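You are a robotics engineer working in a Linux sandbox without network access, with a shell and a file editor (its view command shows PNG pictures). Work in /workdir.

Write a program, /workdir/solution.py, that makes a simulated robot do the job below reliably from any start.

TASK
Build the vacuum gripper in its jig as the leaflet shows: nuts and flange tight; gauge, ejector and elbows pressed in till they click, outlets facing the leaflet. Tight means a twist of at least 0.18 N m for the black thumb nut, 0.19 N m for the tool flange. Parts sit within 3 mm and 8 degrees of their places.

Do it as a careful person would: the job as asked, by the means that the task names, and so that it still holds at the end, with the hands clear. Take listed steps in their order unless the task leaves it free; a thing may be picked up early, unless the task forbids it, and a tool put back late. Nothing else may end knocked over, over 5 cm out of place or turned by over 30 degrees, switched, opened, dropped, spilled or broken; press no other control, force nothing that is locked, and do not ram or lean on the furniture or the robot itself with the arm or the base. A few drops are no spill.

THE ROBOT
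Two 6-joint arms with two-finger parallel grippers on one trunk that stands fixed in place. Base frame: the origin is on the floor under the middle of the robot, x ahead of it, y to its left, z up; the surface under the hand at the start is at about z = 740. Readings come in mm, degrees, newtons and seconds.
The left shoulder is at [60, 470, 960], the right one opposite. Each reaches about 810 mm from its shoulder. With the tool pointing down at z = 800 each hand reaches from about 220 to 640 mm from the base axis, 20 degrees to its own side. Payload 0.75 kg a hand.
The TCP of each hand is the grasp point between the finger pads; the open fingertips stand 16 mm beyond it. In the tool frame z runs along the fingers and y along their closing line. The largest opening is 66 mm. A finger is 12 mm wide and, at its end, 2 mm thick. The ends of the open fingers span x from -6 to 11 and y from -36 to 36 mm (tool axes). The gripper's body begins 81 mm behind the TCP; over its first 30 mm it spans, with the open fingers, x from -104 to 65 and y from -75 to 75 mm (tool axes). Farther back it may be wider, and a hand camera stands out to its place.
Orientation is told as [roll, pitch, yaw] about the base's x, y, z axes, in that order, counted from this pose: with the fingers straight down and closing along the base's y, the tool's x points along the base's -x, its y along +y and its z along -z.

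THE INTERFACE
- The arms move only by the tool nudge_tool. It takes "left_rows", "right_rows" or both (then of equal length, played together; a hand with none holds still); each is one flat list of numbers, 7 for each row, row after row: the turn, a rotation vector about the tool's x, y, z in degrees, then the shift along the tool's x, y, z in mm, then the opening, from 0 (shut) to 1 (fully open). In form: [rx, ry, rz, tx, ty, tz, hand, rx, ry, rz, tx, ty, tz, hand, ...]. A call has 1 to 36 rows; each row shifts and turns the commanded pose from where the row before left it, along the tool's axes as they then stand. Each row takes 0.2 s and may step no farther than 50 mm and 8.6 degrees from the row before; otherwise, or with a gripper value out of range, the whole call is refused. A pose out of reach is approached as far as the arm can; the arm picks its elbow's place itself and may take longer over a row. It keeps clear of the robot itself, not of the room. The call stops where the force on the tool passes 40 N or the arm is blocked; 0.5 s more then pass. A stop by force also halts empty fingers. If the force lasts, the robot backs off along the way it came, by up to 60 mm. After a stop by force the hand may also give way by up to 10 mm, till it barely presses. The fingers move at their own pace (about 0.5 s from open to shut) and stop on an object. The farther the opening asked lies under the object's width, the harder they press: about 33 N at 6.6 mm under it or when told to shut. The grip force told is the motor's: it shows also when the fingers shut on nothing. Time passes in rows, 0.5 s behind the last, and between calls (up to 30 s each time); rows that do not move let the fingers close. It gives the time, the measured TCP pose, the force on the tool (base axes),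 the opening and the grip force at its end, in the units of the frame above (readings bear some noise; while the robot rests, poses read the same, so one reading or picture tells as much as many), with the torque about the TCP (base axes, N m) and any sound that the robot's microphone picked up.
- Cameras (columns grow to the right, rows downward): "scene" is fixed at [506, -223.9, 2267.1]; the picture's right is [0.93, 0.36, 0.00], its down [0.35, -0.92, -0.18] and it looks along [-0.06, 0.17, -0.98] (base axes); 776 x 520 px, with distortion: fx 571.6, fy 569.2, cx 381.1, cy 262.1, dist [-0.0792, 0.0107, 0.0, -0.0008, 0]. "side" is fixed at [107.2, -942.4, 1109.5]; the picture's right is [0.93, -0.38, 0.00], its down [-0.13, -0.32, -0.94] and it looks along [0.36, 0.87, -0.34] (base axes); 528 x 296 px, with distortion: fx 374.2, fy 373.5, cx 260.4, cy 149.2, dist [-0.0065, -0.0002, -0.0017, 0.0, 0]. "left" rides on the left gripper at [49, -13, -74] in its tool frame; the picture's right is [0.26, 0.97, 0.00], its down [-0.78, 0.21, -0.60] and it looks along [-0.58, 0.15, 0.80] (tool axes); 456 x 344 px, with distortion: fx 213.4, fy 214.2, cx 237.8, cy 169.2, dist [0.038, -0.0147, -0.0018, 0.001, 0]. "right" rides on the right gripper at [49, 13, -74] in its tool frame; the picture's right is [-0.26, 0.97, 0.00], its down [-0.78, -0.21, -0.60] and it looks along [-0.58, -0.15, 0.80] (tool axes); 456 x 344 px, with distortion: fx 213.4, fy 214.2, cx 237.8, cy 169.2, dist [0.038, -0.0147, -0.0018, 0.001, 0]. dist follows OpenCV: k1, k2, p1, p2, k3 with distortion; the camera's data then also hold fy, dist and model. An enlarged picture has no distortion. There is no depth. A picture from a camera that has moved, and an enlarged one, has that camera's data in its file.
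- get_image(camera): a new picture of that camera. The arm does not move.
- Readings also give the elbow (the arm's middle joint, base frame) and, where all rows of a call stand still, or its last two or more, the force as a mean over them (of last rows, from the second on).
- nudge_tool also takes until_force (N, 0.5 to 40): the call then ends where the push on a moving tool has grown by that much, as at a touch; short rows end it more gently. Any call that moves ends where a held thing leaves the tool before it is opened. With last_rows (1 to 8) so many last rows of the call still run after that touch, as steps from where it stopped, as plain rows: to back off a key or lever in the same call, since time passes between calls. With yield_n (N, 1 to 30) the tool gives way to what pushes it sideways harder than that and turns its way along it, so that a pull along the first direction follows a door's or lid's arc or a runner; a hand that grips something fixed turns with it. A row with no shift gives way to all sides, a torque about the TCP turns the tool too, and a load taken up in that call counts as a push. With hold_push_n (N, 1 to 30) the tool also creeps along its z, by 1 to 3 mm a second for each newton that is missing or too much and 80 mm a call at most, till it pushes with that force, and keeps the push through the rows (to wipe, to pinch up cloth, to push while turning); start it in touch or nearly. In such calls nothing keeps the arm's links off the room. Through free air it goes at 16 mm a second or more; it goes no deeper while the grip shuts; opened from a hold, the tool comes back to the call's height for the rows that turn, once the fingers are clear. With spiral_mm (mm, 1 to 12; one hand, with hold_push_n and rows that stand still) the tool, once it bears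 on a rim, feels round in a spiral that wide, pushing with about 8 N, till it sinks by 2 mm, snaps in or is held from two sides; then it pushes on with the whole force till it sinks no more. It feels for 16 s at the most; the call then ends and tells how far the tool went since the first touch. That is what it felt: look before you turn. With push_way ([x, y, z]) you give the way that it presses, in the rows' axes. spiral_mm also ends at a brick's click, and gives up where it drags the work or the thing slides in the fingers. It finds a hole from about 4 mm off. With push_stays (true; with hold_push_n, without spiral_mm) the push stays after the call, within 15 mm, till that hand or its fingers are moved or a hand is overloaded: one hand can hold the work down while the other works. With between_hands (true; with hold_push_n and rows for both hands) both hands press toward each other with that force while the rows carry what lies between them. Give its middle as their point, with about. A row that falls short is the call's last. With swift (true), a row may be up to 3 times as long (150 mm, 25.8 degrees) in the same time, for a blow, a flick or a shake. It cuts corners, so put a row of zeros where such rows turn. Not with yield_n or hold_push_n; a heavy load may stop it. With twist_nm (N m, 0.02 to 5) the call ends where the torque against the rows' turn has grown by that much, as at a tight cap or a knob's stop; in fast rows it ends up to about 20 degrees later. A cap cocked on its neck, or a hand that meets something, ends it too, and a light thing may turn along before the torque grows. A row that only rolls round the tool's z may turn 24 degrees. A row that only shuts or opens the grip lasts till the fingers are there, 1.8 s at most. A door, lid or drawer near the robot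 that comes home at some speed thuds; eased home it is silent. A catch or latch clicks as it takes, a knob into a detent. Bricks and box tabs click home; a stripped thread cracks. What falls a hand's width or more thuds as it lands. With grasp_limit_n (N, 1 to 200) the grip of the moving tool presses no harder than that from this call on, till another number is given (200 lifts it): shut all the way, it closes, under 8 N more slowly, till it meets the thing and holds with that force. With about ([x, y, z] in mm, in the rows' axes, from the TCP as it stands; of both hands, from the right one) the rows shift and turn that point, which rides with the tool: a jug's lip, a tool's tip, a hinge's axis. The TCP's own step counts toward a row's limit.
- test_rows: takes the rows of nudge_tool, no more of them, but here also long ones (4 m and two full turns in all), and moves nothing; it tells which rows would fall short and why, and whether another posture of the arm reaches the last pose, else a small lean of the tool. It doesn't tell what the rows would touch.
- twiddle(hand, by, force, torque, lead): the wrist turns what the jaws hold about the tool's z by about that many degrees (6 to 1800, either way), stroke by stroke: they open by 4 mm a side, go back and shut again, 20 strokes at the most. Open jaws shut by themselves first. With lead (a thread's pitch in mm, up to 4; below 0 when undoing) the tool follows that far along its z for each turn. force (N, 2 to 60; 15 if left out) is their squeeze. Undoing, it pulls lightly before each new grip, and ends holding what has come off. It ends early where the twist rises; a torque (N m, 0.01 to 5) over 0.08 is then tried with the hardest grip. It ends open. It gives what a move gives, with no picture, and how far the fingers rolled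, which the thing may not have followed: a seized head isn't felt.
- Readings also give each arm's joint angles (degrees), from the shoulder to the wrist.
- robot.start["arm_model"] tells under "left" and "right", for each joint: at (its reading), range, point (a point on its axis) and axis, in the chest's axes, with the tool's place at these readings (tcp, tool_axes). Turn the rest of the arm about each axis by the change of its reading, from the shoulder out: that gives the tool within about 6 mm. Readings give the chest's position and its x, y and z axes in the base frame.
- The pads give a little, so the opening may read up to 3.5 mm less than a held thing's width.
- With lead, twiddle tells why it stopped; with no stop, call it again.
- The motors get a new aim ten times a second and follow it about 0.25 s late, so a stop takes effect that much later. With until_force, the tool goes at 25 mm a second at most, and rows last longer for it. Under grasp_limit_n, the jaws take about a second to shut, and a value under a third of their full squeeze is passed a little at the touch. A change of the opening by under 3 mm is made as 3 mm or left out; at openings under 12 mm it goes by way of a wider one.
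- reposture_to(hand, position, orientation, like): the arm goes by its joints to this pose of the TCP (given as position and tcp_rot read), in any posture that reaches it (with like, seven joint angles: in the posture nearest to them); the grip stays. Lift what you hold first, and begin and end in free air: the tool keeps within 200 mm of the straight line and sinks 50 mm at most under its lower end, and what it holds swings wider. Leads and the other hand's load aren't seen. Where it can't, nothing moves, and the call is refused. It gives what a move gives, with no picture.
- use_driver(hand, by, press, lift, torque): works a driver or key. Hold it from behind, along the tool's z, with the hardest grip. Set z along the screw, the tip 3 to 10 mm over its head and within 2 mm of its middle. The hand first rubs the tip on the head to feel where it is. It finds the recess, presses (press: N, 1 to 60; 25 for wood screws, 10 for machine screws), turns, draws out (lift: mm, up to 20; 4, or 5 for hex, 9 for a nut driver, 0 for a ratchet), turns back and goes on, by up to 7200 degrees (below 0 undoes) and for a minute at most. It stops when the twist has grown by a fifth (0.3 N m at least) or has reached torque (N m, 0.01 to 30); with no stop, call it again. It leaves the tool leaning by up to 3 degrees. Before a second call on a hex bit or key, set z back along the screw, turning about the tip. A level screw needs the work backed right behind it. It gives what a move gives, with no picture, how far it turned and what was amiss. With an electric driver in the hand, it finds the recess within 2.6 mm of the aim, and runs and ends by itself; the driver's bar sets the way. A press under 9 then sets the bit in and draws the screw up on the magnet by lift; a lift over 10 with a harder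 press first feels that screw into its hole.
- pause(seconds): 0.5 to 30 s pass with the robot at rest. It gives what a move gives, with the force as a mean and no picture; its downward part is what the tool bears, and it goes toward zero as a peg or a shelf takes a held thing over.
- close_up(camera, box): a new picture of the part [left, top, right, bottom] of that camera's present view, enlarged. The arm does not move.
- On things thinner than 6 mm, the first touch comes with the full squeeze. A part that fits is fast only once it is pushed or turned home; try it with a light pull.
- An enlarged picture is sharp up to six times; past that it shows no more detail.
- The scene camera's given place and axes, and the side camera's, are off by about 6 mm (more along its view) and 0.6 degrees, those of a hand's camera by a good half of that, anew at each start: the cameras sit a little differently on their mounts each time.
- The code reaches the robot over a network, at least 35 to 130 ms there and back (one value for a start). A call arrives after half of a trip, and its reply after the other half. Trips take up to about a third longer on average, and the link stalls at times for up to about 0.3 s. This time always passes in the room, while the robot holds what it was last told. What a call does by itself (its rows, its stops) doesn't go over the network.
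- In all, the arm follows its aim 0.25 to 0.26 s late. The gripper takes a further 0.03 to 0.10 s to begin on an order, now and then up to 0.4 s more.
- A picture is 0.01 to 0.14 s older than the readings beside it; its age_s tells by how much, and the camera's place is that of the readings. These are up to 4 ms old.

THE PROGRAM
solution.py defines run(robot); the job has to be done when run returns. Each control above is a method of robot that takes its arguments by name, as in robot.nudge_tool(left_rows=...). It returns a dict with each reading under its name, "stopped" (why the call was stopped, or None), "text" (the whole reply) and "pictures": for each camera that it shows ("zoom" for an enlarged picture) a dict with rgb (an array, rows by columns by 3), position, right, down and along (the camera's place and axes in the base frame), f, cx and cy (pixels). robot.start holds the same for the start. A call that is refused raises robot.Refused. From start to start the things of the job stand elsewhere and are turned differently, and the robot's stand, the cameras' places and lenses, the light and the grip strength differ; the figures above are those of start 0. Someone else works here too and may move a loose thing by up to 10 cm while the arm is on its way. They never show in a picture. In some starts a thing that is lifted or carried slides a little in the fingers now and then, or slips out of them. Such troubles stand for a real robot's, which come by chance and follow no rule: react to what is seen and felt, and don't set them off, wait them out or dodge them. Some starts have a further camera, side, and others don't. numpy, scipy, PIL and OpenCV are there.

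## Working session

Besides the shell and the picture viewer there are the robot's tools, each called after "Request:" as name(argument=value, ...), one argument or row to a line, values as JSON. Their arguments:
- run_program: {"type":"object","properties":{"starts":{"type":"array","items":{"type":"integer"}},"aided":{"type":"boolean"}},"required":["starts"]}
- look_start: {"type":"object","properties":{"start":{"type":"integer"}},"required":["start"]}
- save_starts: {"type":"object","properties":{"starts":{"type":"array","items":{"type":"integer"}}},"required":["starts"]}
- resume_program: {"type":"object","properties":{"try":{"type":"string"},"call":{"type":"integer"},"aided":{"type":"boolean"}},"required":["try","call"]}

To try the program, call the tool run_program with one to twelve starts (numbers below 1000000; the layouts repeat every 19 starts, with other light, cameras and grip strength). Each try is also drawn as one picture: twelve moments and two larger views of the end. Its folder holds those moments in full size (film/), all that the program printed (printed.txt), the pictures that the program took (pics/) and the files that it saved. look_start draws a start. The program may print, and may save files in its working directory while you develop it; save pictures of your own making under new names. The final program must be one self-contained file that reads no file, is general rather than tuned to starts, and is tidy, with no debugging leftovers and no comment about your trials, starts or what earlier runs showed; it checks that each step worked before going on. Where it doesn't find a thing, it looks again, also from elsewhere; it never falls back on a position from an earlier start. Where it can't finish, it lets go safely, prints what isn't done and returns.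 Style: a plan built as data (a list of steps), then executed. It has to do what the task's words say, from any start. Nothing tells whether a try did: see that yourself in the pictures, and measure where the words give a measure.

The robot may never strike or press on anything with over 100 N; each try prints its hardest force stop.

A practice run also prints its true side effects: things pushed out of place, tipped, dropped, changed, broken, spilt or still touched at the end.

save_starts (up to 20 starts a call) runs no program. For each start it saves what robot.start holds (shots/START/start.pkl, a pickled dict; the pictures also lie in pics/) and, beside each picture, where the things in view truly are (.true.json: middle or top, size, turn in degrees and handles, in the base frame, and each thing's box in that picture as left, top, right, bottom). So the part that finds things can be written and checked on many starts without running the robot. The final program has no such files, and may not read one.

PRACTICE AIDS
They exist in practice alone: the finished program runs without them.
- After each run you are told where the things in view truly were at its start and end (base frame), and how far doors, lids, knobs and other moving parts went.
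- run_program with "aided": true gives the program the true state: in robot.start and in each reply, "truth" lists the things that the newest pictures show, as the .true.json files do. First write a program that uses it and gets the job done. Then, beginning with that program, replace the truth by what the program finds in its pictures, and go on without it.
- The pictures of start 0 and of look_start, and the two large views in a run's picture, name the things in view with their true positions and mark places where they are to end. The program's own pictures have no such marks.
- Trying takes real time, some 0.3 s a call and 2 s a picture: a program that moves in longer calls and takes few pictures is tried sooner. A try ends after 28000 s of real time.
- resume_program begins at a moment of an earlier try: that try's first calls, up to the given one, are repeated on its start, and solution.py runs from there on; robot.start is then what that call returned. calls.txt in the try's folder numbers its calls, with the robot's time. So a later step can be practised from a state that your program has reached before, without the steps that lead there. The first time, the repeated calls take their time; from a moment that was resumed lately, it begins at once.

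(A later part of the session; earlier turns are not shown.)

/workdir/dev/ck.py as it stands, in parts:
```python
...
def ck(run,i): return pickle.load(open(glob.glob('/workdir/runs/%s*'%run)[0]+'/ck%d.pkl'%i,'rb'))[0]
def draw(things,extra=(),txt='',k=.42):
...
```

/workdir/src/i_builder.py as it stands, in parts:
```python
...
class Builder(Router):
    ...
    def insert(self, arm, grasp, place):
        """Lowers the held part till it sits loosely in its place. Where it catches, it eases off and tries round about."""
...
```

```bash
cd /workdir; cat src/h_routes.py src/i_builder.py src/j_run.py
```

```text
# ---------------------------------------------------------------------------- finding ways for the parts

class Router(Cell):
    """Plans how each part gets to its place."""

    def bench_at(self, step, part):
        """The things, besides the part, that will stand on the bench when its step comes."""
        index = PLACINGS.index(step)
        gone = {earlier.kind for earlier in PLACINGS[:index]} - {step.kind}
        return [thing for thing in self.besides(part, *self.placed.values()) if thing.kind not in gone] + self.foreseen(PLACINGS[:index])

    def lanes(self):
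        """The bar, as long as it is loose, slid along its length to either side."""
        return [bar.at(bar.T @ shift(y=y)) for bar in self.loose('bar') for y in (-380, 380)]

    def relays(self, part, step, things, grasps=None):
        """The places where a part can be set down for a new grip."""
        kind, shape = part.kind, part.shape
        usual = RESTS[kind][:2 if kind in ('ejector', 'elbow') else 1]
        upended = all(abs(part.T[2, :3] @ rest[2, :3] - 1) > 0.15 for rest in usual)
        rests = [(rest, 1.0 if kind in ('flange', 'gauge') else 0.0) for rest in usual]
        rests += [(RESTS[kind][1], 2.0)] if upended and kind in ('nut', 'flange', 'gauge') else []
        if grasps:
            hanging = pose(part.T[:3, :3])
            rests.append((shift(z=-carry(hanging, shape.corners)[:, 2].min()) @ hanging, 4.0))
        obstacles = things + self.foreseen(other for other in PLACINGS if other not in self.placed)
        obstacles += [] if kind == 'bar' else self.lanes()
        reach = np.array([20.0 if kind == 'bar' else norm(carry(usual[0], shape.corners)[:, :2]).max()])
        spots = [np.array([x, y, 0.0]) for x in range(230, 620, 32) for y in range(-450, 451, 45) if x > self.near_edge + 55]
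        gaps = [clearance(spot[None] + 6 * UP, reach, obstacles, 70.0) for spot in spots]
        places = [(shift(*spot) @ turn('z', yaw) @ rest, cost + (1 - gap / 70) ** 2 + norm(spot - self.jig.T[:3, 3]) / 2000)
                  for spot, gap in zip(spots, gaps) if gap > 14 for rest, cost in rests
                  for yaw in range(0, 360 // FOLDS[kind] if rest[2, 2] > 0.9 else 360, 30)]
        if kind == 'bar':
            places = [(T, cost) for T, cost in places
                      if gap_between(part.at(T), things, 16) > 15 and carry(T, shape.corners)[:, 0].min() > self.near_edge]
        if kind in ('ejector', 'elbow'):
            ports = [self.goal(later) @ shift(z=SEATS[kind].loose) @ turn('z', yaw)
                     for later in PLACINGS[PLACINGS.index(step):] for yaw in range(0, 360, 20)]
            places += [(T, 1.0) for T in ports if gap_between(part.at(T), [thing for thing in things if thing.kind != 'bar'], 7) > 6]
        return Stations(kind, [T for T, _ in places], self.arms, things, 45.0, [cost for _, cost in places], grasps) if places else None

    def route(self, parts, step, around=None, aside=False):
        """The cheapest way for one of these parts to the step's place: its cost, the part and the hops."""
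        seat, starts, options = SEATS[step.kind], [], []
        for part in parts:
            start = Stations(part.kind, [part.T], self.arms, self.besides(part) if around is None else around)
            goal = Stations(part.kind, [shift(z=seat.loose + seat.fall) @ self.goal(step)], self.arms, self.bench_at(step, part),
                            seat.entry + 25 - seat.loose - seat.fall)
            starts.append((part, start, goal))
            hops, cost = find_route(start, goal, aside=aside)
            options.append((cost, part, hops))
        if min(cost for cost, _, _ in options) > HOP_COST + 0.3:
            for part, start, goal in starts:
                relays = self.relays(part, step, list({*self.besides(part), *self.bench_at(step, part)}))
                hops, cost = find_route(start, goal, relays, aside)
                options.append((cost, part, hops))
        return min(options, key=lambda option: option[0])

    def hold_for(self, part):
        """The best way to take hold of a part where it is."""
        holds = Stations(part.kind, [part.T], self.arms, self.besides(part))
        hops = find_route(holds, holds)[0]
        if not hops:
            raise Trouble(f'no hand can get at the {part.kind}')
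        return hops[0]

    def slide(self, bar, step):
        """The cheapest way for the bar that begins with pulls along its length: its cost and these pulls."""
        others, ends = self.besides(bar), []
        for way in (-50, 50):
            along = (bar.at(bar.T @ shift(y=way * k)) for k in range(1, 9))
            ends += itertools.takewhile(lambda end: gap_between(end, others, 10) > 4 and abs(end.T[1, 3]) < 500, along)
        if not ends:
            return np.inf, []
        onward = [self.route([end], step, others)[0] + norm(end.middle - bar.middle) / 400 for end in ends]
        start, relays, goal = (Stations('bar', [end.T for end in places], self.arms, others, 20.0, costs, END_GRASPS)
                               for places, costs in (([bar], 0.0), (ends, 0.0), (ends, onward)))
        hops, cost = find_route(start, goal, relays)
        return cost + HOP_COST, hops

# ---------------------------------------------------------------------------- handling the parts

PROBES = [(0.0, 0.0)] * 2 + [radius * turn('z', angle)[:2, 0] for radius, angles in
                             ((1.6, (0, 180, 90, 270)), (2.6, (45, 225, 135, 315))) for angle in angles]


class Builder(Router):
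    """Carries out the steps of the plan."""

    def __init__(self, robot):
        super().__init__(robot)
        self.attempt = self.awaited = None

    def opening_for(self, hands, grasp, part):
        """The widest opening for a grasp that keeps the fingers clear of everything else."""
        gaps = {spare: clearance(*Arm.balls(hands, grasp.opening(spare)), self.besides(part), 8.0) for spare in (14, 10, 7)}
        return grasp.opening(max(gaps, key=lambda spare: min(gaps[spare], spare / 2)))

    def reach_for(self, arm, part, grasp, search):
        """Measures a part from over it and shuts the fingers on it."""
        self.use(arm)
        self.attempt = arm, part.T @ grasp.hand
        opening = self.opening_for(approach(part.T @ grasp.hand, 45), grasp, part)
        arm.travel(arm.joints_for(part.T @ grasp.hand @ shift(z=-HOVER)), self.things, opening)
        self.measure(arm, part, search)
        goal = part.T @ grasp.hand
        near = shift(z=8) @ goal @ shift(z=-8)
        arm.move(arm.straight(near))
        arm.settle(near, along=3)
        arm.move(arm.straight(shift(z=5) @ goal, 6))
        arm.lower(goal, TIP, 2.5)
        arm.settle(goal, across=1.2, tries=3)
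        if norm(arm.miss(goal, TIP)[:3]) > 4:
            raise Trouble(f'the fingers did not get round the {part.kind}')
        arm.grip(0)
        held = inverse(arm.hand) @ part.T
        arm.load = part.at(shift(y=-(held @ grasp.hand)[1, 3]) @ held)
        self.things.remove(part)

    def let_go(self, arm, grasp, T):
        """Opens the fingers and backs off from the held part, which is left at T."""
        part, arm.load = arm.load.at(T), None
        self.things.append(part)
        arm.relax()
        arm.grip(self.opening_for(approach(arm.hand, 15), grasp, part))
        arm.move(arm.straight(arm.hand @ shift(z=-HOVER)))
        return part

    def bring(self, arm, grasp, goal, height):
        """Carries the held part to that height over its goal and measures it again in the fingers."""
        self.attempt = arm, goal @ inverse(arm.load.T)
        arm.travel(arm.joints_for(shift(z=height + 14) @ goal @ inverse(arm.load.T)), self.things)
        self.inspect(arm, grasp)
        over = shift(z=height) @ goal @ inverse(arm.load.T)
        arm.move(arm.straight(over))
        arm.settle(over, arm.load.T[:3, 3], across=1.2, along=3)

    def set_down(self, arm, grasp, place):
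        arm.lower(shift(z=-5) @ place @ inverse(arm.load.T), arm.load.T[:3, 3], 2.0, 5.0)
        self.let_go(arm, grasp, place)

    def insert(self, arm, grasp, place):
        """Lowers the held part till it sits loosely in its place. Where it catches, it eases off and tries round about."""
        kind, seat = arm.load.kind, SEATS[arm.load.kind]
        self.awaited = arm.load.at(shift(z=-seat.fall) @ place)
        left, beyond, misses = seat.entry - seat.loose - seat.fall, 0.0 if seat.fall else 3.0, 0
        left = min(left, (arm.hand @ arm.load.T - place)[2, 3])
        while misses < len(PROBES):
            if misses < 2:
                seen = self.locate(arm, place)
            hand, point = shift(*PROBES[misses]) @ seen @ inverse(arm.load.T), arm.load.T[:3, 3]
            arm.settle(shift(z=left + 4) @ hand, point, across=0.7, along=2.5)
            reached = arm.lower(shift(z=-beyond) @ hand, point, 1.5 if seat.entry < 20 else 2.5) - beyond
            if reached < 3:
                self.awaited = self.let_go(arm, grasp, self.awaited.T)
                self.confirm(arm, self.awaited)
                self.awaited = None
                return
            left, misses = (reached, 1) if reached < left - 5 else (left, misses + 1)
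            arm.relax()
            arm.move(arm.straight(shift(z=6) @ arm.hand, 6))
            self.inspect(arm, grasp)
        arm.move(arm.straight(shift(z=seat.entry - left) @ arm.hand, 6))
        raise Trouble(f'the {kind} does not go in')

    def transfer(self, part, hop):
        """Takes a part one hop further. One that has already entered its place is only led further in."""
        arm, seat, part.T = hop.arm, SEATS[part.kind], hop.start
        self.reach_for(arm, part, hop.grasp, 16)
        inserting = hop.last or on_the_bar(hop.end)
        if not (inserting and coincide(part.kind, hop.end, hop.start, seat.entry)):
            arm.move(arm.straight(shift(z=40) @ arm.hand))
            self.inspect(arm, hop.grasp)
            self.bring(arm, hop.grasp, hop.end, seat.entry - seat.loose - seat.fall + 9 if inserting else 10)
        (self.insert if inserting else self.set_down)(arm, hop.grasp, hop.end)

    def pull(self, bar, hop):
        """Slides the bar along the bench by one end."""
        arm = hop.arm
        self.reach_for(arm, bar, hop.grasp, 16)
        way = shift(*(hop.end - hop.start)[:3, 3])
        arm.move(arm.straight(shift(z=4) @ arm.hand))
        arm.move(arm.straight(way @ arm.hand))
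        arm.lower(shift(z=-6) @ way @ bar.T @ hop.grasp.hand, TIP, 2.0, 5.0)
        self.let_go(arm, hop.grasp, way @ bar.T)

    def move_aside(self, part):
        """Takes a part to a free place from which it gets to its own; tells whether that could be done."""
        step = [step for step in PLACINGS if step.kind == part.kind][-1]
        hops = self.route([part], step, aside=True)[2]
        if hops:
            self.transfer(part, hops[0])
        return bool(hops)

    def put_away(self, arm):
        """Sets the held part down on a free place of the bench, by touch."""
        step = [step for step in PLACINGS if step.kind == arm.load.kind][-1]
        held = Grasp(inverse(arm.load.T), arm.width + 1.4)
        arm.move(arm.straight(shift(z=30) @ arm.hand))
        place = cheapest_place(self.relays(arm.load.at(arm.hand @ arm.load.T), step, self.things, [held]), self.arms.index(arm))
        if place is None:
            place = shift(z=-arm.hand[2, 3]) @ arm.hand @ arm.load.T
        else:
            arm.travel(arm.joints_for(shift(z=30) @ place @ held.hand), self.things)
        self.set_down(arm, held, place)

    def free_hands(self):
        for arm in self.arms:
            if arm.opening == 0:
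                arm.relax()
                if arm.load and arm.width > 3:
                    self.put_away(arm)
                else:
                    arm.load = None
                    arm.grip(min(arm.width + 12, OPEN))

    def look_for(self, part):
        """Looks from close by whether a part has got into the work after all; if so, it is kept as it is seen."""
        self.things = self.besides(part)
        hop = self.hold_for(part)
        self.use(hop.arm)
        hop.arm.travel(hop.arm.joints_for(hop.start @ hop.grasp.hand @ shift(z=-HOVER)), self.things, OPEN)
        seen = self.examine(hop.arm, part, np.arange(0, SEATS[part.kind].entry, 6))
        if seen is not None:
            self.things.append(part.at(seen))

    def recover(self):
        """Frees the hands and finds out anew where things are."""
        attempt, awaited, self.attempt, self.awaited = self.attempt, self.awaited, None, None
        if attempt:
            attempt[0].mishaps.append(attempt[1])
        self.free_hands()
        if awaited:
            self.look_for(awaited)
        self.survey()

    # ------------------------------------------------------------------------ the actions of the plan

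    def look_round(self, _):
        self.survey()
        for arm in self.arms:
            self.calibrate(arm)

    def stand_back(self, _):
        self.free_hands()
        self.use(None)

    def make_room(self, _):
        """Moves away the parts that lie on the jig or would be hard to take once the work stands in it."""
        for part in self.loose():
            step = [step for step in PLACINGS if step.kind == part.kind][-1]
            gap = gap_between(part, [self.jig], 90.0)
            if part.kind in ('plunger', 'bar') or gap >= 90:
                continue
            if gap < 2 or self.route([part], step, self.bench_at(step, part))[0] > self.route([part], step, aside=True)[0] + 0.5:
                self.move_aside(part)

    def place(self, step):
        home = shift(z=SEATS[step.kind].loose) @ self.goal(step)
        for _ in range(10):
            parts = self.loose(step.kind)
            for part in parts:
                if coincide(step.kind, home, part.T):
                    part.T, self.placed[step] = home, part
                    return
            parts = parts or self.search(step.kind)
            cost, part, hops = self.route(parts, step)
            sliding, pulls = self.slide(part, step) if step.kind == 'bar' and cost > HOP_COST else (np.inf, [])
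            if sliding < cost:
                self.pull(part, pulls[0])
            elif not hops:
                wanted = parts + (self.lanes() if step.kind == 'bar' else [])
                neighbours = [other for other in self.loose() if other not in parts and gap_between(other, wanted, 60.0) < 60]
                neighbours.sort(key=lambda other: gap_between(other, wanted, 60.0))
                if not any(self.move_aside(other) for other in neighbours if other.kind != 'bar'):
                    raise Trouble(f'no hand can take the {step.kind} to its place')
            else:
                self.transfer(part, hops[0])
        raise Trouble(f'the {step.kind} was handed on too often')

    def press(self, step):
        key = Step('place', step.kind, step.y)
        part, goal = self.placed[key], self.goal(step)
        hop = self.hold_for(part)
        arm, grasp, part.T = hop.arm, hop.grasp, hop.start
        self.reach_for(arm, part, grasp, 5)
        try:
            self.inspect(arm, grasp)
            held, point = arm.hand @ arm.load.T, arm.load.T[:3, 3]
            facing = pose((hop.start if is_round(part) else goal)[:3, :3], held[:3, 3])
            arm.settle(facing @ inverse(arm.load.T), point, across=1.5, along=3, angle=1.5, tries=3)
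            clicked = arm.press(point)
        finally:
            self.placed[key] = self.let_go(arm, grasp, goal)
        if not clicked:
            raise Trouble(f'the {step.kind} did not click')
        self.confirm(arm, self.placed[key])

    def stroke(self, arm, grasp, part):
        """The yaws, from first to last, of the longest clockwise stroke that an arm can give a part in a grasp."""
        yaws = np.arange(-360, 361, 5.0)
        hands = shift(*part.T[:3, 3]) @ turn('z', yaws) @ grasp.hand
        postures = arm.joints_for(shift(z=8) @ hands)
        good = (strain(postures) < 1.0) & (strain(arm.joints_for(shift(z=-10) @ hands)) < 1.0)
        things = [thing for thing in self.things if norm(thing.T[:2, 3] - part.T[:2, 3]) > 10 and thing.kind != 'bar']
        for k in np.flatnonzero(good):
            good[k] = arm.room(hands[k:k + 1], grasp.opening(12), things, limit=5.0) > 2
        best, first = (0, 0), 0
        for k in range(len(yaws)):
            if not good[k]:
                first = k + 1
            elif k and abs(postures[k] - postures[k - 1]).max() > 25:
                first = k
            best = max(best, (k - first, first))
        return yaws[best[1] + best[0]], yaws[best[1]]

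    def tighten(self, step):
        part, options = self.placed[Step('place', step.kind, step.y)], []
        for arm, grasp in itertools.product(self.arms, GRASPS[step.kind]):
            lean = 180 - tilt(grasp.hand)
            first, last = self.stroke(arm, grasp, part) if lean < 46 else (0, 0)
            for yaw in sorted(np.arange(last, first, 10), key=lambda yaw: abs(yaw - (first + last) / 2)):
                hover = shift(*part.T[:3, 3]) @ turn('z', yaw) @ grasp.hand @ shift(z=-HOVER)
                if strain(arm.joints_for(hover)) < 2 and first - last >= 30:
                    options.append((min(first - last, 200) - 2 * lean + 40 * (lean < 1), arm, grasp, hover, (first, last)))
                    break
        if not options:
            raise Trouble(f'no hand can turn the {step.kind}')
        _, arm, grasp, hover, yaws = max(options, key=lambda option: option[0])
        self.use(arm)
        arm.travel(arm.joints_for(hover), self.things, grasp.opening(12))
        seat = self.locate(arm, self.goal(step))
        screwing = Screwing(arm, grasp, seat, part.T[2, 3] - self.goal(step)[2, 3], PITCH[step.kind])
        try:
            screwing.run(*yaws)
        finally:
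            part.T = shift(z=screwing.rise) @ self.goal(step)
        arm.travel(arm.joints_for(hover), self.things)
        part.T = self.goal(step)
        if min(screwing.rise, self.confirm(arm, part)) > 2.5:
            raise Trouble(f'the {step.kind} is not home')


class Screwing:
    """Turns a part, which stands rise over its seat, home and tight, stroke by stroke."""

    def __init__(self, arm, grasp, seat, rise, pitch):
        self.arm, self.grasp, self.seat, self.rise, self.pitch = arm, grasp, seat, rise, pitch
        self.centre = carry(inverse(grasp.hand), [0, 0, carry(grasp.hand, TIP)[2]])

    def hand_at(self, yaw, lift=0.0):
        return shift(*self.seat[:3, 3] + (self.rise + lift) * UP) @ turn('z', yaw) @ self.grasp.hand

    def yaw(self, near):
        return near + wrap(heading((self.arm.hand @ inverse(self.grasp.hand))[:, 0]) - near)

    def twist(self):
        axis = self.arm.hand[:3, 2]
        return axis @ self.arm.moment / axis[2]

    def swing(self, start, end, lift=0.0, **options):
        """Turns the hand about the part's axis: by its last joint alone if it is upright. Tells whether it was stopped."""
        arm, upright = self.arm, self.grasp.hand[2, 2] < -0.999
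        shares = np.linspace(0, 1, int(abs(end - start) / (7.5 if upright else 5.0)) + 2)[1:]
        if upright:
            return arm.follow([arm.q + [0, 0, 0, 0, 0, (start - end) * share] for share in shares], **options)
        hands = [self.hand_at(start + (end - start) * share, lift * min(4 * share, 1)) for share in shares]
        return arm.follow(list(arm.joints_for(np.array(hands))), **options)

    def run(self, first, last):
        arm, opening, turned = self.arm, self.grasp.opening(12), 0.0
        yaw = self.yaw((first + last) / 2)
        arm.move(arm.straight(self.hand_at(yaw, 12)))
        arm.settle(self.hand_at(yaw, 9), self.centre, across=1.5, along=3)
        limit = 360 * self.rise / self.pitch + 900
        while turned < limit:
            self.swing(yaw, first, 5)
            arm.excess = np.zeros(6)
            arm.lower(self.hand_at(first, 0.5), self.centre, 3.0)
            arm.settle(self.hand_at(first), self.centre, across=1.0, along=1.7, angle=2.0)
            arm.grip(0)
            if abs(arm.width + 1.4 - self.grasp.width) > 4.5:
                raise Trouble('the fingers missed what they were to turn')
            yaw = start = self.yaw(first)
            while yaw > last + 6:
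                stopped = self.swing(yaw, last, twist_nm=0.12)
                yaw = self.yaw((yaw + last) / 2)
                for _ in range(8 if stopped else 0):
                    self.swing(yaw, yaw - 3)
                    yaw = self.yaw(yaw)
                    if self.twist() > 0.4:
                        arm.grip(opening)
                        return arm.move(arm.straight(arm.hand @ shift(z=-30)))
            turned += start - yaw
            self.rise = max(self.rise - (start - yaw) * self.pitch / 360, 0)
            arm.grip(opening)
        raise Trouble('it does not get tight')

# ---------------------------------------------------------------------------- the job

TRIES = 5


def perform(builder, step):
    """Carries out a step; after trouble it frees the hands, looks again and tries anew. Tells whether it got done."""
    for attempt in range(TRIES):
        try:
            if attempt:
                builder.recover()
            getattr(builder, step.action)(step)
            return True
        except (Trouble, builder.robot.Refused) as trouble:
            print(f'{step}: {trouble}')
    return False


def work(builder, steps):
    for index, step in enumerate(steps):
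        if not perform(builder, step):
            print('Not done:', '; '.join(str(step) for step in steps[index:] if step.kind))
            perform(builder, Step('stand_back'))
            return
    print('The vacuum gripper is built.')


def run(robot):
    work(Builder(robot), PLAN)
```

```bash
cd /workdir; cat dev/rig2.py dev/stub.sh dev/ck.py dev/dry.py dev/dryall.sh dev/ed.py dev/dv.py dev/build.py; cat /tmp/d.py; ls runs/031*; ls
```

```text
import os
os.environ['OMP_NUM_THREADS']=os.environ['OPENBLAS_NUM_THREADS']='1'
"""dev harness: logs, overlays, checkpoints."""
import dv, traceback, os, functools
from dv import *
LOG=open('out.txt','w');SHEET=[];RB=[None];VERB=set()
def log(*a): print(*a,file=LOG,flush=True)
class Proxy:
    def __init__(s,robot): s._r=robot;s.start=robot.start;s.Refused=robot.Refused;s.calls=0;s.t=0;s.tr=[];RB[0]=s
    def __getattr__(s,n):
        f=getattr(s._r,n)
        def g(**k):
            r=f(**k);s.calls+=1;s.t=r.get('t',s.t);s.last=r
            extra=[l for l in r['text'].splitlines() if not l.startswith(('t:','left_','right_','chest','left joints','right joints','stops so far'))] if n not in('get_image','close_up') else []
            if extra: log('    [%d %s]'%(s.calls,n),' | '.join(extra)[:200])
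            return r
        return g
def pic(im,txt):
    os.makedirs('ov',exist_ok=True);cv2.imwrite('ov/%d.jpg'%len(SHEET),label(im,'%d %s'%(len(SHEET),txt))[...,::-1]);SHEET.append(0)
_track=dv.track;REC=[True];LAST=[]
def rtrack(views,thing,others,*a,**k):
    f=_track(views,thing,others,*a,**k)
    if REC[0]:
        t=thing.at(f.T);c=a[1][:3,3] if thing.kind=='work' else thing.middle;d=to_twist(shift(*-c)@f.T@inverse(thing.T)@shift(*c))
        log('    #%d %s %s %.2f n%d'%(len(SHEET),sys._getframe(1).f_code.co_name,thing.kind,f.share,f.count),d.round(1))
        pic(show(views[0],[t],others),'%s %.2f'%(thing.kind,f.share))
        if 'views' in VERB or f.share<.55: pickle.dump((views[0].rgb,{k:v for k,v in views[0].__dict__.items() if k not in('rgb','tones')},(thing.kind,thing.T),[(o.kind,o.T) for o in others],a,k),open('ov/%d.pkl'%(len(SHEET)-1),'wb'))
    return f
dv.track=rtrack
def wrap_(cls,name,before=None,after=None,quiet=False):
    f=getattr(cls,name)
    @functools.wraps(f)
    def g(s,*a,**k):
        if before: before(s,*a,**k)
        old=REC[0];REC[0]=old and not quiet
        try: r=f(s,*a,**k)
        finally: REC[0]=old
        if after: after(s,r,*a,**k)
        return r
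    setattr(cls,name,g)
wrap_(Cell,'search',after=lambda s,r,k:log('  search',k,r[0].middle,tilt(r[0].T)),quiet=True)
_st=dv.stitch
def rst(tiles):
    v=_st(tiles)
    if len(tiles)==1: pickle.dump((cv2.imencode('.jpg',v.rgb,[1,97])[1],v.eye),open('hscan%d.pkl'%RB[0].calls,'wb'))
    return v
dv.stitch=rst
def lean(h): return round(180-tilt(h))
def fm(a): return 'F%s M%s w%.1f'%(np.array(a.force),np.array(a.moment),a.width)
def surveyed(s,r): log('  survey c%d'%RB[0].calls,' '.join('%s(%d,%d%s)'%(t.kind[:3],*t.middle[:2],'/%d'%tilt(t.T) if tilt(t.T)>3 else '') for t in s.besides(*s.placed.values())))
wrap_(Cell,'survey',after=surveyed,quiet=True)
_scan=dv.scan
def rscan(robot):
    v=_scan(robot);pickle.dump((cv2.imencode('.jpg',v.rgb,[1,97])[1],v.eye),open('scan%d.pkl'%RB[0].calls,'wb'));return v
dv.scan=rscan
wrap_(Cell,'calibrate',after=lambda s,r,a:log('  cal',a.side,len(a.sightings),a.errors.round(1),'res %.1f'%abs(a.residuals).max()),quiet=True)
wrap_(Builder,'transfer',before=lambda s,p,h:log('  hop c%d %s %s g%d lean %d/%d from %s to %s yaw %d'%(RB[0].calls,p.kind,h.arm.side,GRASPS[p.kind].index(h.grasp),lean(h.start@h.grasp.hand),lean(h.end@h.grasp.hand),h.start[:3,3].round(),h.end[:3,3].round(),heading(h.end[:,0]))))
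wrap_(Builder,'pull',before=lambda s,p,h:log('  pull',h.arm.side,lean(h.start@h.grasp.hand),h.start[:3,3].round(),h.end[:3,3].round()))
wrap_(Cell,'inspect',after=lambda s,r,a,g:log('    held',to_twist(g.hand@a.load.T).round(1),'w%.1f'%a.width))
def lowered(a,r,goal,pt,*x):
    if sys._getframe(2).f_code.co_name!='run' or 'screw' in VERB: log('    lower c%d n%d %s left %.1f'%(RB[0].calls,RB[0].calls-a.c0,sys._getframe(2).f_code.co_name,r),a.miss(goal,pt).round(1),fm(a))
wrap_(Arm,'lower',before=lambda a,*x:setattr(a,'c0',RB[0].calls),after=lowered)
def sent(a,r,cmds,**k):
    RB[0].tr.append((RB[0].calls,a.side,sys._getframe(2).f_code.co_name,sys._getframe(3).f_code.co_name,np.array(cmds[-1])-cmds[0],a.q,a.hand,a.hand@a.load.T if a.load else None,np.r_[a.force,a.moment],a.width))
wrap_(Arm,'send',after=sent)
wrap_(Arm,'press',before=lambda a,*x:setattr(a,'c0',RB[0].calls),after=lambda a,r,*x:log('    press c%d n%d'%(RB[0].calls,RB[0].calls-a.c0),r,'Fz',[round(t[8][2]) for t in RB[0].tr if t[0]>a.c0]))
def swung(s,r,start,end,*a,**k):
    if k: s.__dict__.setdefault('lg',[]).append('%d%s:%.2f'%(start-s.yaw(end),'s' if r else '',s.twist()))
    elif abs(start-end-3)<1e-6: s.__dict__.setdefault('lg',[]).append('%.2f'%s.twist())
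    if 'screw' in VERB: log('      swing %d>%d'%(start,end),s.arm.miss(s.hand_at(s.yaw(end)),s.centre).round(1),fm(s.arm))
wrap_(Screwing,'swing',after=swung)
_srun=Screwing.run
def srun(s,first,last):
    try: return _srun(s,first,last)
    finally: log('    screw',s.arm.side,lean(s.grasp.hand),first-last,'total %d'%sum(int(x.split(':')[0].strip('s')) for x in s.__dict__.get('lg',[]) if ':' in x),' '.join(s.__dict__.get('lg',[])))
Screwing.run=srun
def save(b,name):
    rb=b.robot;b.robot=None
    for a in b.arms: a.robot=None
    pickle.dump((b,rb.calls),open(name+'.pkl','wb'));b.robot=rb
    for a in b.arms: a.robot=rb
PRE={};_perform=dv.perform;STOP=[None];T0=time.time()
class Halt(Exception): pass
def rperform(b,step):
    i=PLAN.index(step);pickle.dump(RB[0].tr,open('trace.pkl','wb'));save(b,'ck%d'%i)
    if i==STOP[0]: raise Halt
    if i in PRE: PRE[i](b)
    log('STEP %d %s  call %d t %.0f real %.0f cpu %.0f'%(i,step,RB[0].calls,RB[0].t,time.time()-T0,time.process_time()));return _perform(b,step)
dv.perform=rperform
def rprint(*a):
    e=sys.exc_info()[2];where=[f.name for f in traceback.extract_tb(e) if 'src' in f.filename][-3:] if e else ''
    print(*a);log('!!!',*a,where,'call',RB[0].calls)
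dv.print=rprint
def main(robot,resume=None,stop=None,fix=None):
    robot=Proxy(robot);STOP[0]=stop
    try:
        if resume:
            b,robot.calls=pickle.load(open('/workdir/runs/%s/ck%d.pkl'%resume,'rb'));b.robot=robot
            for a in b.arms: a.robot=robot
            robot.start=pickle.load(open('/workdir/runs/%s/start.pkl'%resume[0],'rb'))
        else: b=Builder(robot)
        pickle.dump(robot.start,open('start.pkl','wb'))
        if fix: fix(b)
        work(b,PLAN[resume[1] if resume else 0:])
    except Halt: pass
    except Exception: log(traceback.format_exc());print('EXC')
    pickle.dump(robot.tr,open('trace.pkl','wb'));log('END call %d t %.0f real %.0f'%(robot.calls,robot.t,time.time()-T0))
#!/bin/bash
# usage: stub.sh 'args of main'
cat > /workdir/solution.py <<F
import sys; sys.path.insert(0,'/workdir/dev')
from rig2 import *
$2
def run(robot): main(robot$1)
F
import os;os.environ['OMP_NUM_THREADS']=os.environ['OPENBLAS_NUM_THREADS']='1'
import sys;sys.path.insert(0,'/workdir/dev')
import dv
from dv import *
def ck(run,i): return pickle.load(open(glob.glob('/workdir/runs/%s*'%run)[0]+'/ck%d.pkl'%i,'rb'))[0]
def draw(things,extra=(),txt='',k=.42):
    im=np.full((int(960*k),int(1500*k),3),205,np.uint8);P=lambda p:np.int32(np.c_[(750-p[:,1])*k,(960-p[:,0])*k]*16)
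    for y in(470,-470):
        for r in(600,740): cv2.circle(im,tuple(P(np.array([[60,y]]))[0]),int(r*k*16),(255,255,255),1,cv2.LINE_AA,4)
    for t in [BODY]+sorted(things,key=lambda t:t.T[2,3]):
        for s in t.shape.solids: cv2.fillConvexPoly(im,cv2.convexHull(P(carry(t.T,s.corners))),s.colour if t.kind!='leaflet' else (240,240,200),cv2.LINE_AA,4)
    for t in extra: cv2.polylines(im,[cv2.convexHull(P(carry(t.T,t.shape.corners)))],True,(255,0,0),1,cv2.LINE_AA,4)
    return label(im,txt)
import sys,os;sys.path.insert(0,'/workdir/dev')
os.environ['OMP_NUM_THREADS']=os.environ['OPENBLAS_NUM_THREADS']='1'
import dv,traceback
from off import *
W=pickle.load(open('/workdir/dev/worlds2.pkl','rb'))
class Fake:
    def __init__(s):
        s.start=pickle.load(open('/workdir/shots/0/start.pkl','rb'));s.calls=0;s.rows=0
        s.arms={k:Arm(s,k) for k in('left','right')};s.q={k:a.q for k,a in s.arms.items()};s.cmd={k:forward(a.q-SAG) for k,a in s.arms.items()};s.w={'left':66,'right':66};s.hold=0
    def nudge_tool(s,**k):
        s.calls+=1;r=dict(s.start);r['stopped']=None;r['text']='heard: snap'
        for side,a in s.arms.items():
            rows=np.reshape(k.get(side+'_rows',[]),(-1,7));s.rows+=len(rows)
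            assert len(rows)<=36,len(rows)
            for row in rows:
                s.cmd[side]=s.cmd[side]@from_twist(np.r_[row[3:6],row[:3]]);c=backward(s.cmd[side])+SAG
                if c[2]<0: print('   !! OUT OF REACH');continue
                s.q[side]=np.clip(s.q[side],c-PLAY,c+PLAY);s.w[side]=row[6]*66 or s.hold
            T=forward(s.q[side])@inverse(DOWN);r[side+'_position']=T[:3,3]+BENCH+a.shoulder;r[side+'_tcp_rot']=Rotation.from_matrix(T[:3,:3]).as_euler('xyz',degrees=True);r[side+'_width']=s.w[side]
        return r
def lean(h): return round(180-tilt(h))
class Dry(Builder):
    def measure(s,*a): pass
    def inspect(s,*a): pass
    def locate(s,arm,g): return g
    def confirm(s,*a): return 0
    def reach_for(s,arm,part,grasp,search):
        s.robot.hold=grasp.width-1.4;s.note.append('%s%d'%(arm.side[0].upper(),lean(part.T@grasp.hand)));super().reach_for(arm,part,grasp,search)
    def route(s,*a,**k):
        r=super().route(*a,**k);s.cost=r[0];return r
    def transfer(s,part,hop):
        s.note.append('[%s %.1f'%(part.kind[:2] if s.step.action=='make_room' or part.kind!=s.step.kind else '',s.cost));s.hops+=1;r=super().transfer(part,hop)
        s.note.append(('' if hop.last else '>%d,%d%s'%(*hop.end[:2,3],'P' if hop.end[2,3]>60 else ''))+']');return r
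    def pull(s,bar,hop): s.note.append(' pull%d'%(hop.end-hop.start)[1,3]);super().pull(bar,hop)
def srun(s,first,last): B.note.append('%s%d/%d'%(s.arm.side[0].upper(),lean(s.grasp.hand),first-last))
dv.Screwing.run=srun
for L in [int(a) for a in sys.argv[1:]]:
    t0=time.time();rb=Fake();B=Dry(rb);B.things=[Thing(k,SHAPES[k],T) for k,T in W[L][0]];B.jig=B.things[0];B.near_edge=W[L][1];B.hops=0;out=[]
    B.use(None)
    for step in PLAN[1:]:
        B.note=[];B.step=step;t1=time.time()
        try: getattr(B,step.action)(step)
        except Trouble as e:
            print(L,'TROUBLE',step,e,''.join(B.note),traceback.extract_tb(e.__traceback__)[-2].name);
            for a in B.arms:
                if a.load: B.things.append(a.load);a.load=None
            if step.action=='place':
                p=B.loose(step.kind)[0];p.T=B.goal(step);B.placed[step]=p
        out.append((step.kind[:2] if step.action=='place' else step.action[0]+':')+''.join(B.note).replace('[ ','[')+('(%ds)'%(time.time()-t1) if time.time()-t1>15 else ''))
    if os.environ.get('SHORT'): out=[o for o in out if o[:2] not in('pl','sp','nu','t:','p:')]
    print(L,'hops',B.hops,'calls',rb.calls,'cpu %.0f'%(time.time()-t0),' '.join(out),flush=True)
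cd /workdir
timeout 560 python3 dev/dry.py 0 2 4 6 8 10 12 14 16 18 > /tmp/d0.txt 2>&1 & timeout 560 python3 dev/dry.py 1 3 5 7 9 11 13 15 17 > /tmp/d1.txt 2>&1; wait; cat /tmp/d0.txt /tmp/d1.txt | sort -n -s -k1,1
import re
def sub(f,a,b,n=1):
    s=open('/workdir/src/'+f).read()
    assert s.count(a)>=1,(f,a)
    assert n==0 or s.count(a)==n,(f,a,s.count(a))
    open('/workdir/src/'+f,'w').write(s.replace(a,b))
def between_(f,a,b,new):
    s=open('/workdir/src/'+f).read();i=s.index(a);j=s.index(b,i) if b else len(s)
    open('/workdir/src/'+f,'w').write(s[:i]+new+s[j:])
import sys, glob, pickle, time
sys.path.insert(0,'/workdir/dev')
for _f in sorted(glob.glob('/workdir/src/*.py')): exec(compile(open(_f).read(),_f,'exec'))
from plt import grid, panel
np.set_printoptions(precision=2,suppress=True,linewidth=200)
def show(view,things,others=(),k=1.,crop=None,dots=True):
    im=view.rgb
    x0=y0=0
    if crop is not None:
        c=view.project(crop[0]);r=crop[1]*view.scale(np.array(crop[0]));x0,y0=c-r;k=crop[2]/(2*r)
        im=cv2.warpAffine(im,np.array([[k,0,(.5-x0)*k-.5],[0,k,(.5-y0)*k-.5]]),(crop[2],crop[2]),flags=cv2.INTER_CUBIC)
    else: im=cv2.resize(im,None,fx=k,fy=k,interpolation=cv2.INTER_CUBIC if k>=1 else cv2.INTER_AREA)
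    im=np.ascontiguousarray(im)
    for t in things:
        line=outline(view,t,[o for o in list(things)+list(others) if o is not t])
        if not len(line.points): continue
        off,ok=match_edges(view,line,2.)
        for (u,v),g in zip(line.pixels,ok&(abs(off)<1.2)):
            cv2.circle(im,(int(round(((u-x0+.5)*k-.5)*4)),int(round(((v-y0+.5)*k-.5)*4))),3,(0,255,0) if g else (255,0,0),-1,cv2.LINE_AA,2)
    return im
def label(im,t):
    im=np.ascontiguousarray(im);cv2.putText(im,t,(3,13),0,.42,(0,0,0),3);cv2.putText(im,t,(3,13),0,.42,(255,255,0),1);return im
import glob
s='\n\n'.join(open(f).read().strip('\n')+'\n' for f in sorted(glob.glob('/workdir/src/*.py')))
open('/workdir/solution.py','w').write(s);print(len(s.splitlines()),'lines')
import sys;sys.path.insert(0,'/workdir/dev')
from ck import *
def why(b,T,things,rise,grasps):
    out=[]
    for gi,g in enumerate(grasps):
        h=T@g.hand
        for a in b.arms:
            st=[float(strain(a.joints_for(x))) for x in (h,h@shift(z=-HOVER),shift(z=rise)@h)]
            if st[0]==np.inf: continue
            hands=approach(h,rise);c,r=Arm.balls(hands,g.opening(7))
            gp=min((clearance(c,r,[t],14.),t.kind) for t in things)
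            out.append('g%d%s l%d st%s %s%.0f body%.0f'%(gi,a.side[0],180-tilt(h),np.round(st,1),gp[1][:3],gp[0],a.body_room(a.joints_for(hands),g.opening(7))))
    return out
step=PLAN[10]
for s in(100,103,106,108):
    b=ck('031_start%d'%s,10);bar=b.loose('bar')[0];print('==',s,len(GRASPS['bar']))
    print(' start',*why(b,bar.T,b.besides(bar),45,GRASPS['bar']),sep='\n   ')
    print(' goal',*why(b,b.goal(step),b.bench_at(step,bar),62,GRASPS['bar']),sep='\n   ')
runs/031_start100:
calls.txt
ck0.pkl
ck1.pkl
ck10.pkl
ck2.pkl
ck29.pkl
ck3.pkl
ck4.pkl
ck5.pkl
ck6.pkl
ck7.pkl
ck8.pkl
ck9.pkl
film
film.png
hscan67.pkl
hscan69.pkl
hscan71.pkl
hscan73.pkl
hscan77.pkl
out.txt
ov
pics
printed.txt
scan18.pkl
scan505.pkl
scan520.pkl
scan535.pkl
scan550.pkl
solution.py
start.pkl
trace.pkl

runs/031_start103:
calls.txt
ck0.pkl
ck1.pkl
ck10.pkl
ck2.pkl
ck29.pkl
ck3.pkl
ck4.pkl
ck5.pkl
ck6.pkl
ck7.pkl
ck8.pkl
ck9.pkl
film
film.png
hscan64.pkl
hscan66.pkl
hscan68.pkl
hscan70.pkl
hscan74.pkl
hscan76.pkl
out.txt
ov
pics
printed.txt
scan15.pkl
scan628.pkl
scan739.pkl
scan750.pkl
scan761.pkl
solution.py
start.pkl
trace.pkl

runs/031_start104:
calls.txt
ck0.pkl
ck1.pkl
ck10.pkl
ck11.pkl
ck12.pkl
ck13.pkl
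ck14.pkl
ck15.pkl
ck16.pkl
ck17.pkl
ck18.pkl
ck19.pkl
ck2.pkl
ck20.pkl
ck21.pkl
ck22.pkl
ck23.pkl
ck24.pkl
ck25.pkl
ck26.pkl
ck27.pkl
ck28.pkl
ck29.pkl
ck3.pkl
ck4.pkl
ck5.pkl
ck6.pkl
ck7.pkl
ck8.pkl
ck9.pkl
film
film.png
hscan69.pkl
hscan71.pkl
hscan73.pkl
hscan75.pkl
hscan79.pkl
hscan81.pkl
hscan83.pkl
out.txt
ov
pics
printed.txt
scan20.pkl
solution.py
start.pkl
trace.pkl

runs/031_start106:
calls.txt
ck0.pkl
ck1.pkl
ck10.pkl
ck2.pkl
ck29.pkl
ck3.pkl
ck4.pkl
ck5.pkl
ck6.pkl
ck7.pkl
ck8.pkl
ck9.pkl
film
film.png
hscan63.pkl
hscan65.pkl
hscan67.pkl
hscan69.pkl
hscan73.pkl
hscan75.pkl
hscan77.pkl
hscan79.pkl
out.txt
ov
pics
printed.txt
scan1179.pkl
scan13.pkl
scan1473.pkl
scan1745.pkl
scan885.pkl
solution.py
start.pkl
trace.pkl

runs/031_start108:
calls.txt
ck0.pkl
ck1.pkl
ck10.pkl
ck2.pkl
ck29.pkl
ck3.pkl
ck4.pkl
ck5.pkl
ck6.pkl
ck7.pkl
ck8.pkl
ck9.pkl
film
film.png
hscan68.pkl
hscan70.pkl
hscan72.pkl
hscan74.pkl
hscan78.pkl
hscan80.pkl
out.txt
ov
pics
printed.txt
scan113.pkl
scan19.pkl
scan690.pkl
scan706.pkl
scan722.pkl
scan738.pkl
solution.py
start.pkl
trace.pkl

runs/031_start111:
calls.txt
ck0.pkl
ck1.pkl
ck10.pkl
ck11.pkl
ck12.pkl
ck13.pkl
ck14.pkl
ck15.pkl
ck16.pkl
ck17.pkl
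ck18.pkl
ck19.pkl
ck2.pkl
ck20.pkl
ck21.pkl
ck22.pkl
ck23.pkl
ck24.pkl
ck25.pkl
ck26.pkl
ck27.pkl
ck28.pkl
ck29.pkl
ck3.pkl
ck4.pkl
ck5.pkl
ck6.pkl
ck7.pkl
ck8.pkl
ck9.pkl
film
film.png
hscan64.pkl
hscan66.pkl
hscan68.pkl
hscan70.pkl
hscan74.pkl
hscan76.pkl
out.txt
ov
pics
printed.txt
scan15.pkl
solution.py
start.pkl
trace.pkl

runs/031_start95:
calls.txt
ck0.pkl
ck1.pkl
ck10.pkl
ck11.pkl
ck12.pkl
ck13.pkl
ck14.pkl
ck15.pkl
ck16.pkl
ck17.pkl
ck18.pkl
ck19.pkl
ck2.pkl
ck20.pkl
ck21.pkl
ck22.pkl
ck23.pkl
ck24.pkl
ck25.pkl
ck26.pkl
ck27.pkl
ck28.pkl
ck29.pkl
ck3.pkl
ck4.pkl
ck5.pkl
ck6.pkl
ck7.pkl
ck8.pkl
ck9.pkl
film
film.png
hscan68.pkl
hscan70.pkl
hscan72.pkl
hscan74.pkl
hscan78.pkl
hscan80.pkl
hscan82.pkl
out.txt
ov
pics
printed.txt
scan1038.pkl
scan19.pkl
solution.py
start.pkl
trace.pkl

runs/031_start97:
calls.txt
ck0.pkl
ck1.pkl
ck10.pkl
ck11.pkl
ck12.pkl
ck13.pkl
ck14.pkl
ck15.pkl
ck16.pkl
ck17.pkl
ck18.pkl
ck19.pkl
ck2.pkl
ck20.pkl
ck21.pkl
ck22.pkl
ck23.pkl
ck24.pkl
ck25.pkl
ck26.pkl
ck27.pkl
ck28.pkl
ck29.pkl
ck3.pkl
ck4.pkl
ck5.pkl
ck6.pkl
ck7.pkl
ck8.pkl
ck9.pkl
film
film.png
hscan65.pkl
hscan67.pkl
hscan69.pkl
hscan71.pkl
hscan75.pkl
hscan77.pkl
out.txt
ov
pics
printed.txt
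scan1293.pkl
scan1425.pkl
scan16.pkl
solution.py
start.pkl
trace.pkl
dev
mont.py
pics
runs
shots
solution.py
src
start0
```

```bash
cd /workdir; cat > /tmp/v.py <<'E'
import sys;sys.path.insert(0,'/workdir/dev')
from ck import *
ims=[]
for s in(100,103,106,108):
    b=ck('031_start%d'%s,10);ims.append(draw(b.things,txt=str(s)+' '+str([a.errors[:6].round(1).tolist() for a in b.arms])))
cv2.imwrite('/tmp/v.png',np.vstack([np.hstack(ims[:2]),np.hstack(ims[2:])])[...,::-1])
E
python3 /tmp/v.py; python3 /tmp/d.py | cut -c1-100 | head -90
```

```text
== 100 14
 start
   g0l l0 st[0. 0. 0.] plu1 body30
   g1l l11 st[0. 0. 0.] plu-10 body30
   g2l l12 st[0. 0. 0.] plu-15 body30
   g3l l21 st[0. 0. 0.] plu-19 body30
   g4l l22 st[0. 0. 0.] plu-12 body30
   g5l l32 st[0. 0. 0.] plu-14 body30
   g6l l33 st[0.1 inf 0.1] plu-16 body30
   g7l l0 st[0. 0. 0.] plu-8 body30
   g8l l12 st[0.1 0.  0. ] plu-4 body30
   g9l l11 st[0. 0. 0.] plu-19 body30
   g10l l22 st[0.1 0.1 0.1] plu-16 body30
   g11l l21 st[0. 0. 0.] plu-13 body30
   g12l l33 st[0.2 1.3 0.2] plu-10 body30
   g13l l32 st[0. 0. 0.] plu-17 body30
 goal
   g0l l0 st[0. 0. 0.] eje14 body30
   g1l l11 st[0.1 0.1 0.1] eje14 body30
   g2l l12 st[0. 0. 0.] eje14 body30
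   g3l l21 st[0.2 0.2 0.1] eje14 body30
   g4l l22 st[0. 0. 0.] eje14 body30
   g5l l32 st[0.3 0.2 0.2] eje14 body30
   g5r l32 st[0.5 0.  0.9] eje14 body30
   g6l l33 st[0. 0. 0.] plu-12 body30
   g7l l0 st[0. 0. 0.] eje14 body30
   g8l l12 st[0. 0. 0.] eje14 body30
   g9l l11 st[0. 0. 0.] eje14 body30
   g10l l22 st[0. 0. 0.] eje14 body30
   g11l l21 st[0. 0. 0.] eje14 body30
   g12l l33 st[0. 0. 0.] eje14 body30
   g13l l32 st[0. 0. 0.] plu-12 body30
   g13r l32 st[0.3 0.  0.7] plu-12 body30
== 103 14
 start
   g0l l0 st[0. 0. 0.] eje14 body17
   g0r l0 st[0.8 0.9 0.9] eje14 body1
   g1l l12 st[0. 0. 0.] eje14 body17
   g2l l11 st[0. 0. 0.] eje14 body17
   g2r l11 st[0.4 0.4 0.5] eje14 body1
   g3l l22 st[0.1 0.  0. ] eje14 body17
   g4l l21 st[0. 0. 0.] eje14 body17
   g4r l21 st[0.1 0.1 0.2] eje14 body0
   g5l l33 st[0.3 0.1 0.1] eje14 body18
   g6l l32 st[0.  0.3 0. ] eje14 body17
   g6r l32 st[0.5 0.3 0.2] eje14 body0
   g7l l0 st[0.4 0.4 0.4] eje14 body16
   g7r l0 st[0.3 0.4 0.3] eje14 body1
   g8l l11 st[0.7 0.7 0.7] eje14 body16
   g8r l11 st[0. 0. 0.] eje14 body1
   g9l l12 st[0.1 0.1 0.1] eje14 body16
   g10l l21 st[0.9 0.8 0.8] eje14 body16
   g10r l21 st[0. 0. 0.] eje14 body1
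   g11l l22 st[0.2 0.  0. ] eje14 body16
   g12l l32 st[0.9 1.  0.9] eje14 body16
   g12r l32 st[0.4 0.3 0.2] eje14 body0
   g13l l33 st[0.3 0.1 0.1] eje14 body17
 goal
   g0l l0 st[0. 0. 0.] eje14 body30
   g1l l11 st[0.1 0.2 0.1] eje14 body30
   g2l l12 st[0. 0. 0.] eje14 body30
   g3l l21 st[0.3 inf 0.7] eje14 body30
   g4l l22 st[0. 0. 0.] eje14 body30
   g5r l32 st[0.2 0.  0.3] eje14 body30
   g6l l33 st[0. 0. 0.] plu-12 body30
   g7l l0 st[0. 0. 0.] eje14 body30
   g8l l12 st[0. 0. 0.] eje14 body30
   g9l l11 st[0.  0.1 0. ] eje14 body30
   g10l l22 st[0. 0. 0.] eje14 body30
   g11l l21 st[0.3 inf 0.9] eje14 body30
   g12l l33 st[0. 0. 0.] eje14 body30
   g13r l32 st[0.1 0.  0.2] plu-12 body30
== 106 14
 start
 goal
   g1r l12 st[0.9 0.9 inf] eje14 body30
   g3r l22 st[0.1 0.  0.2] eje14 body30
   g4l l21 st[0.1 0.  0.2] eje14 body30
   g5r l33 st[0. 0. 0.] eje14 body30
   g6l l32 st[0. 0. 0.] plu-12 body30
   g9r l12 st[0.6 0.7 inf] eje14 body30
   g10l l21 st[0.1 0.  0.3] eje14 body30
   g11r l22 st[0.  0.  0.1] eje14 body30
   g12l l32 st[0. 0. 0.] eje14 body30
   g13r l33 st[0. 0. 0.] plu-12 body30
== 108 14
 start
 goal
   g5r l33 st[0.3 0.1 0.6] eje14 body30
   g6l l32 st[0.2 0.  0.5] plu-12 body30
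```

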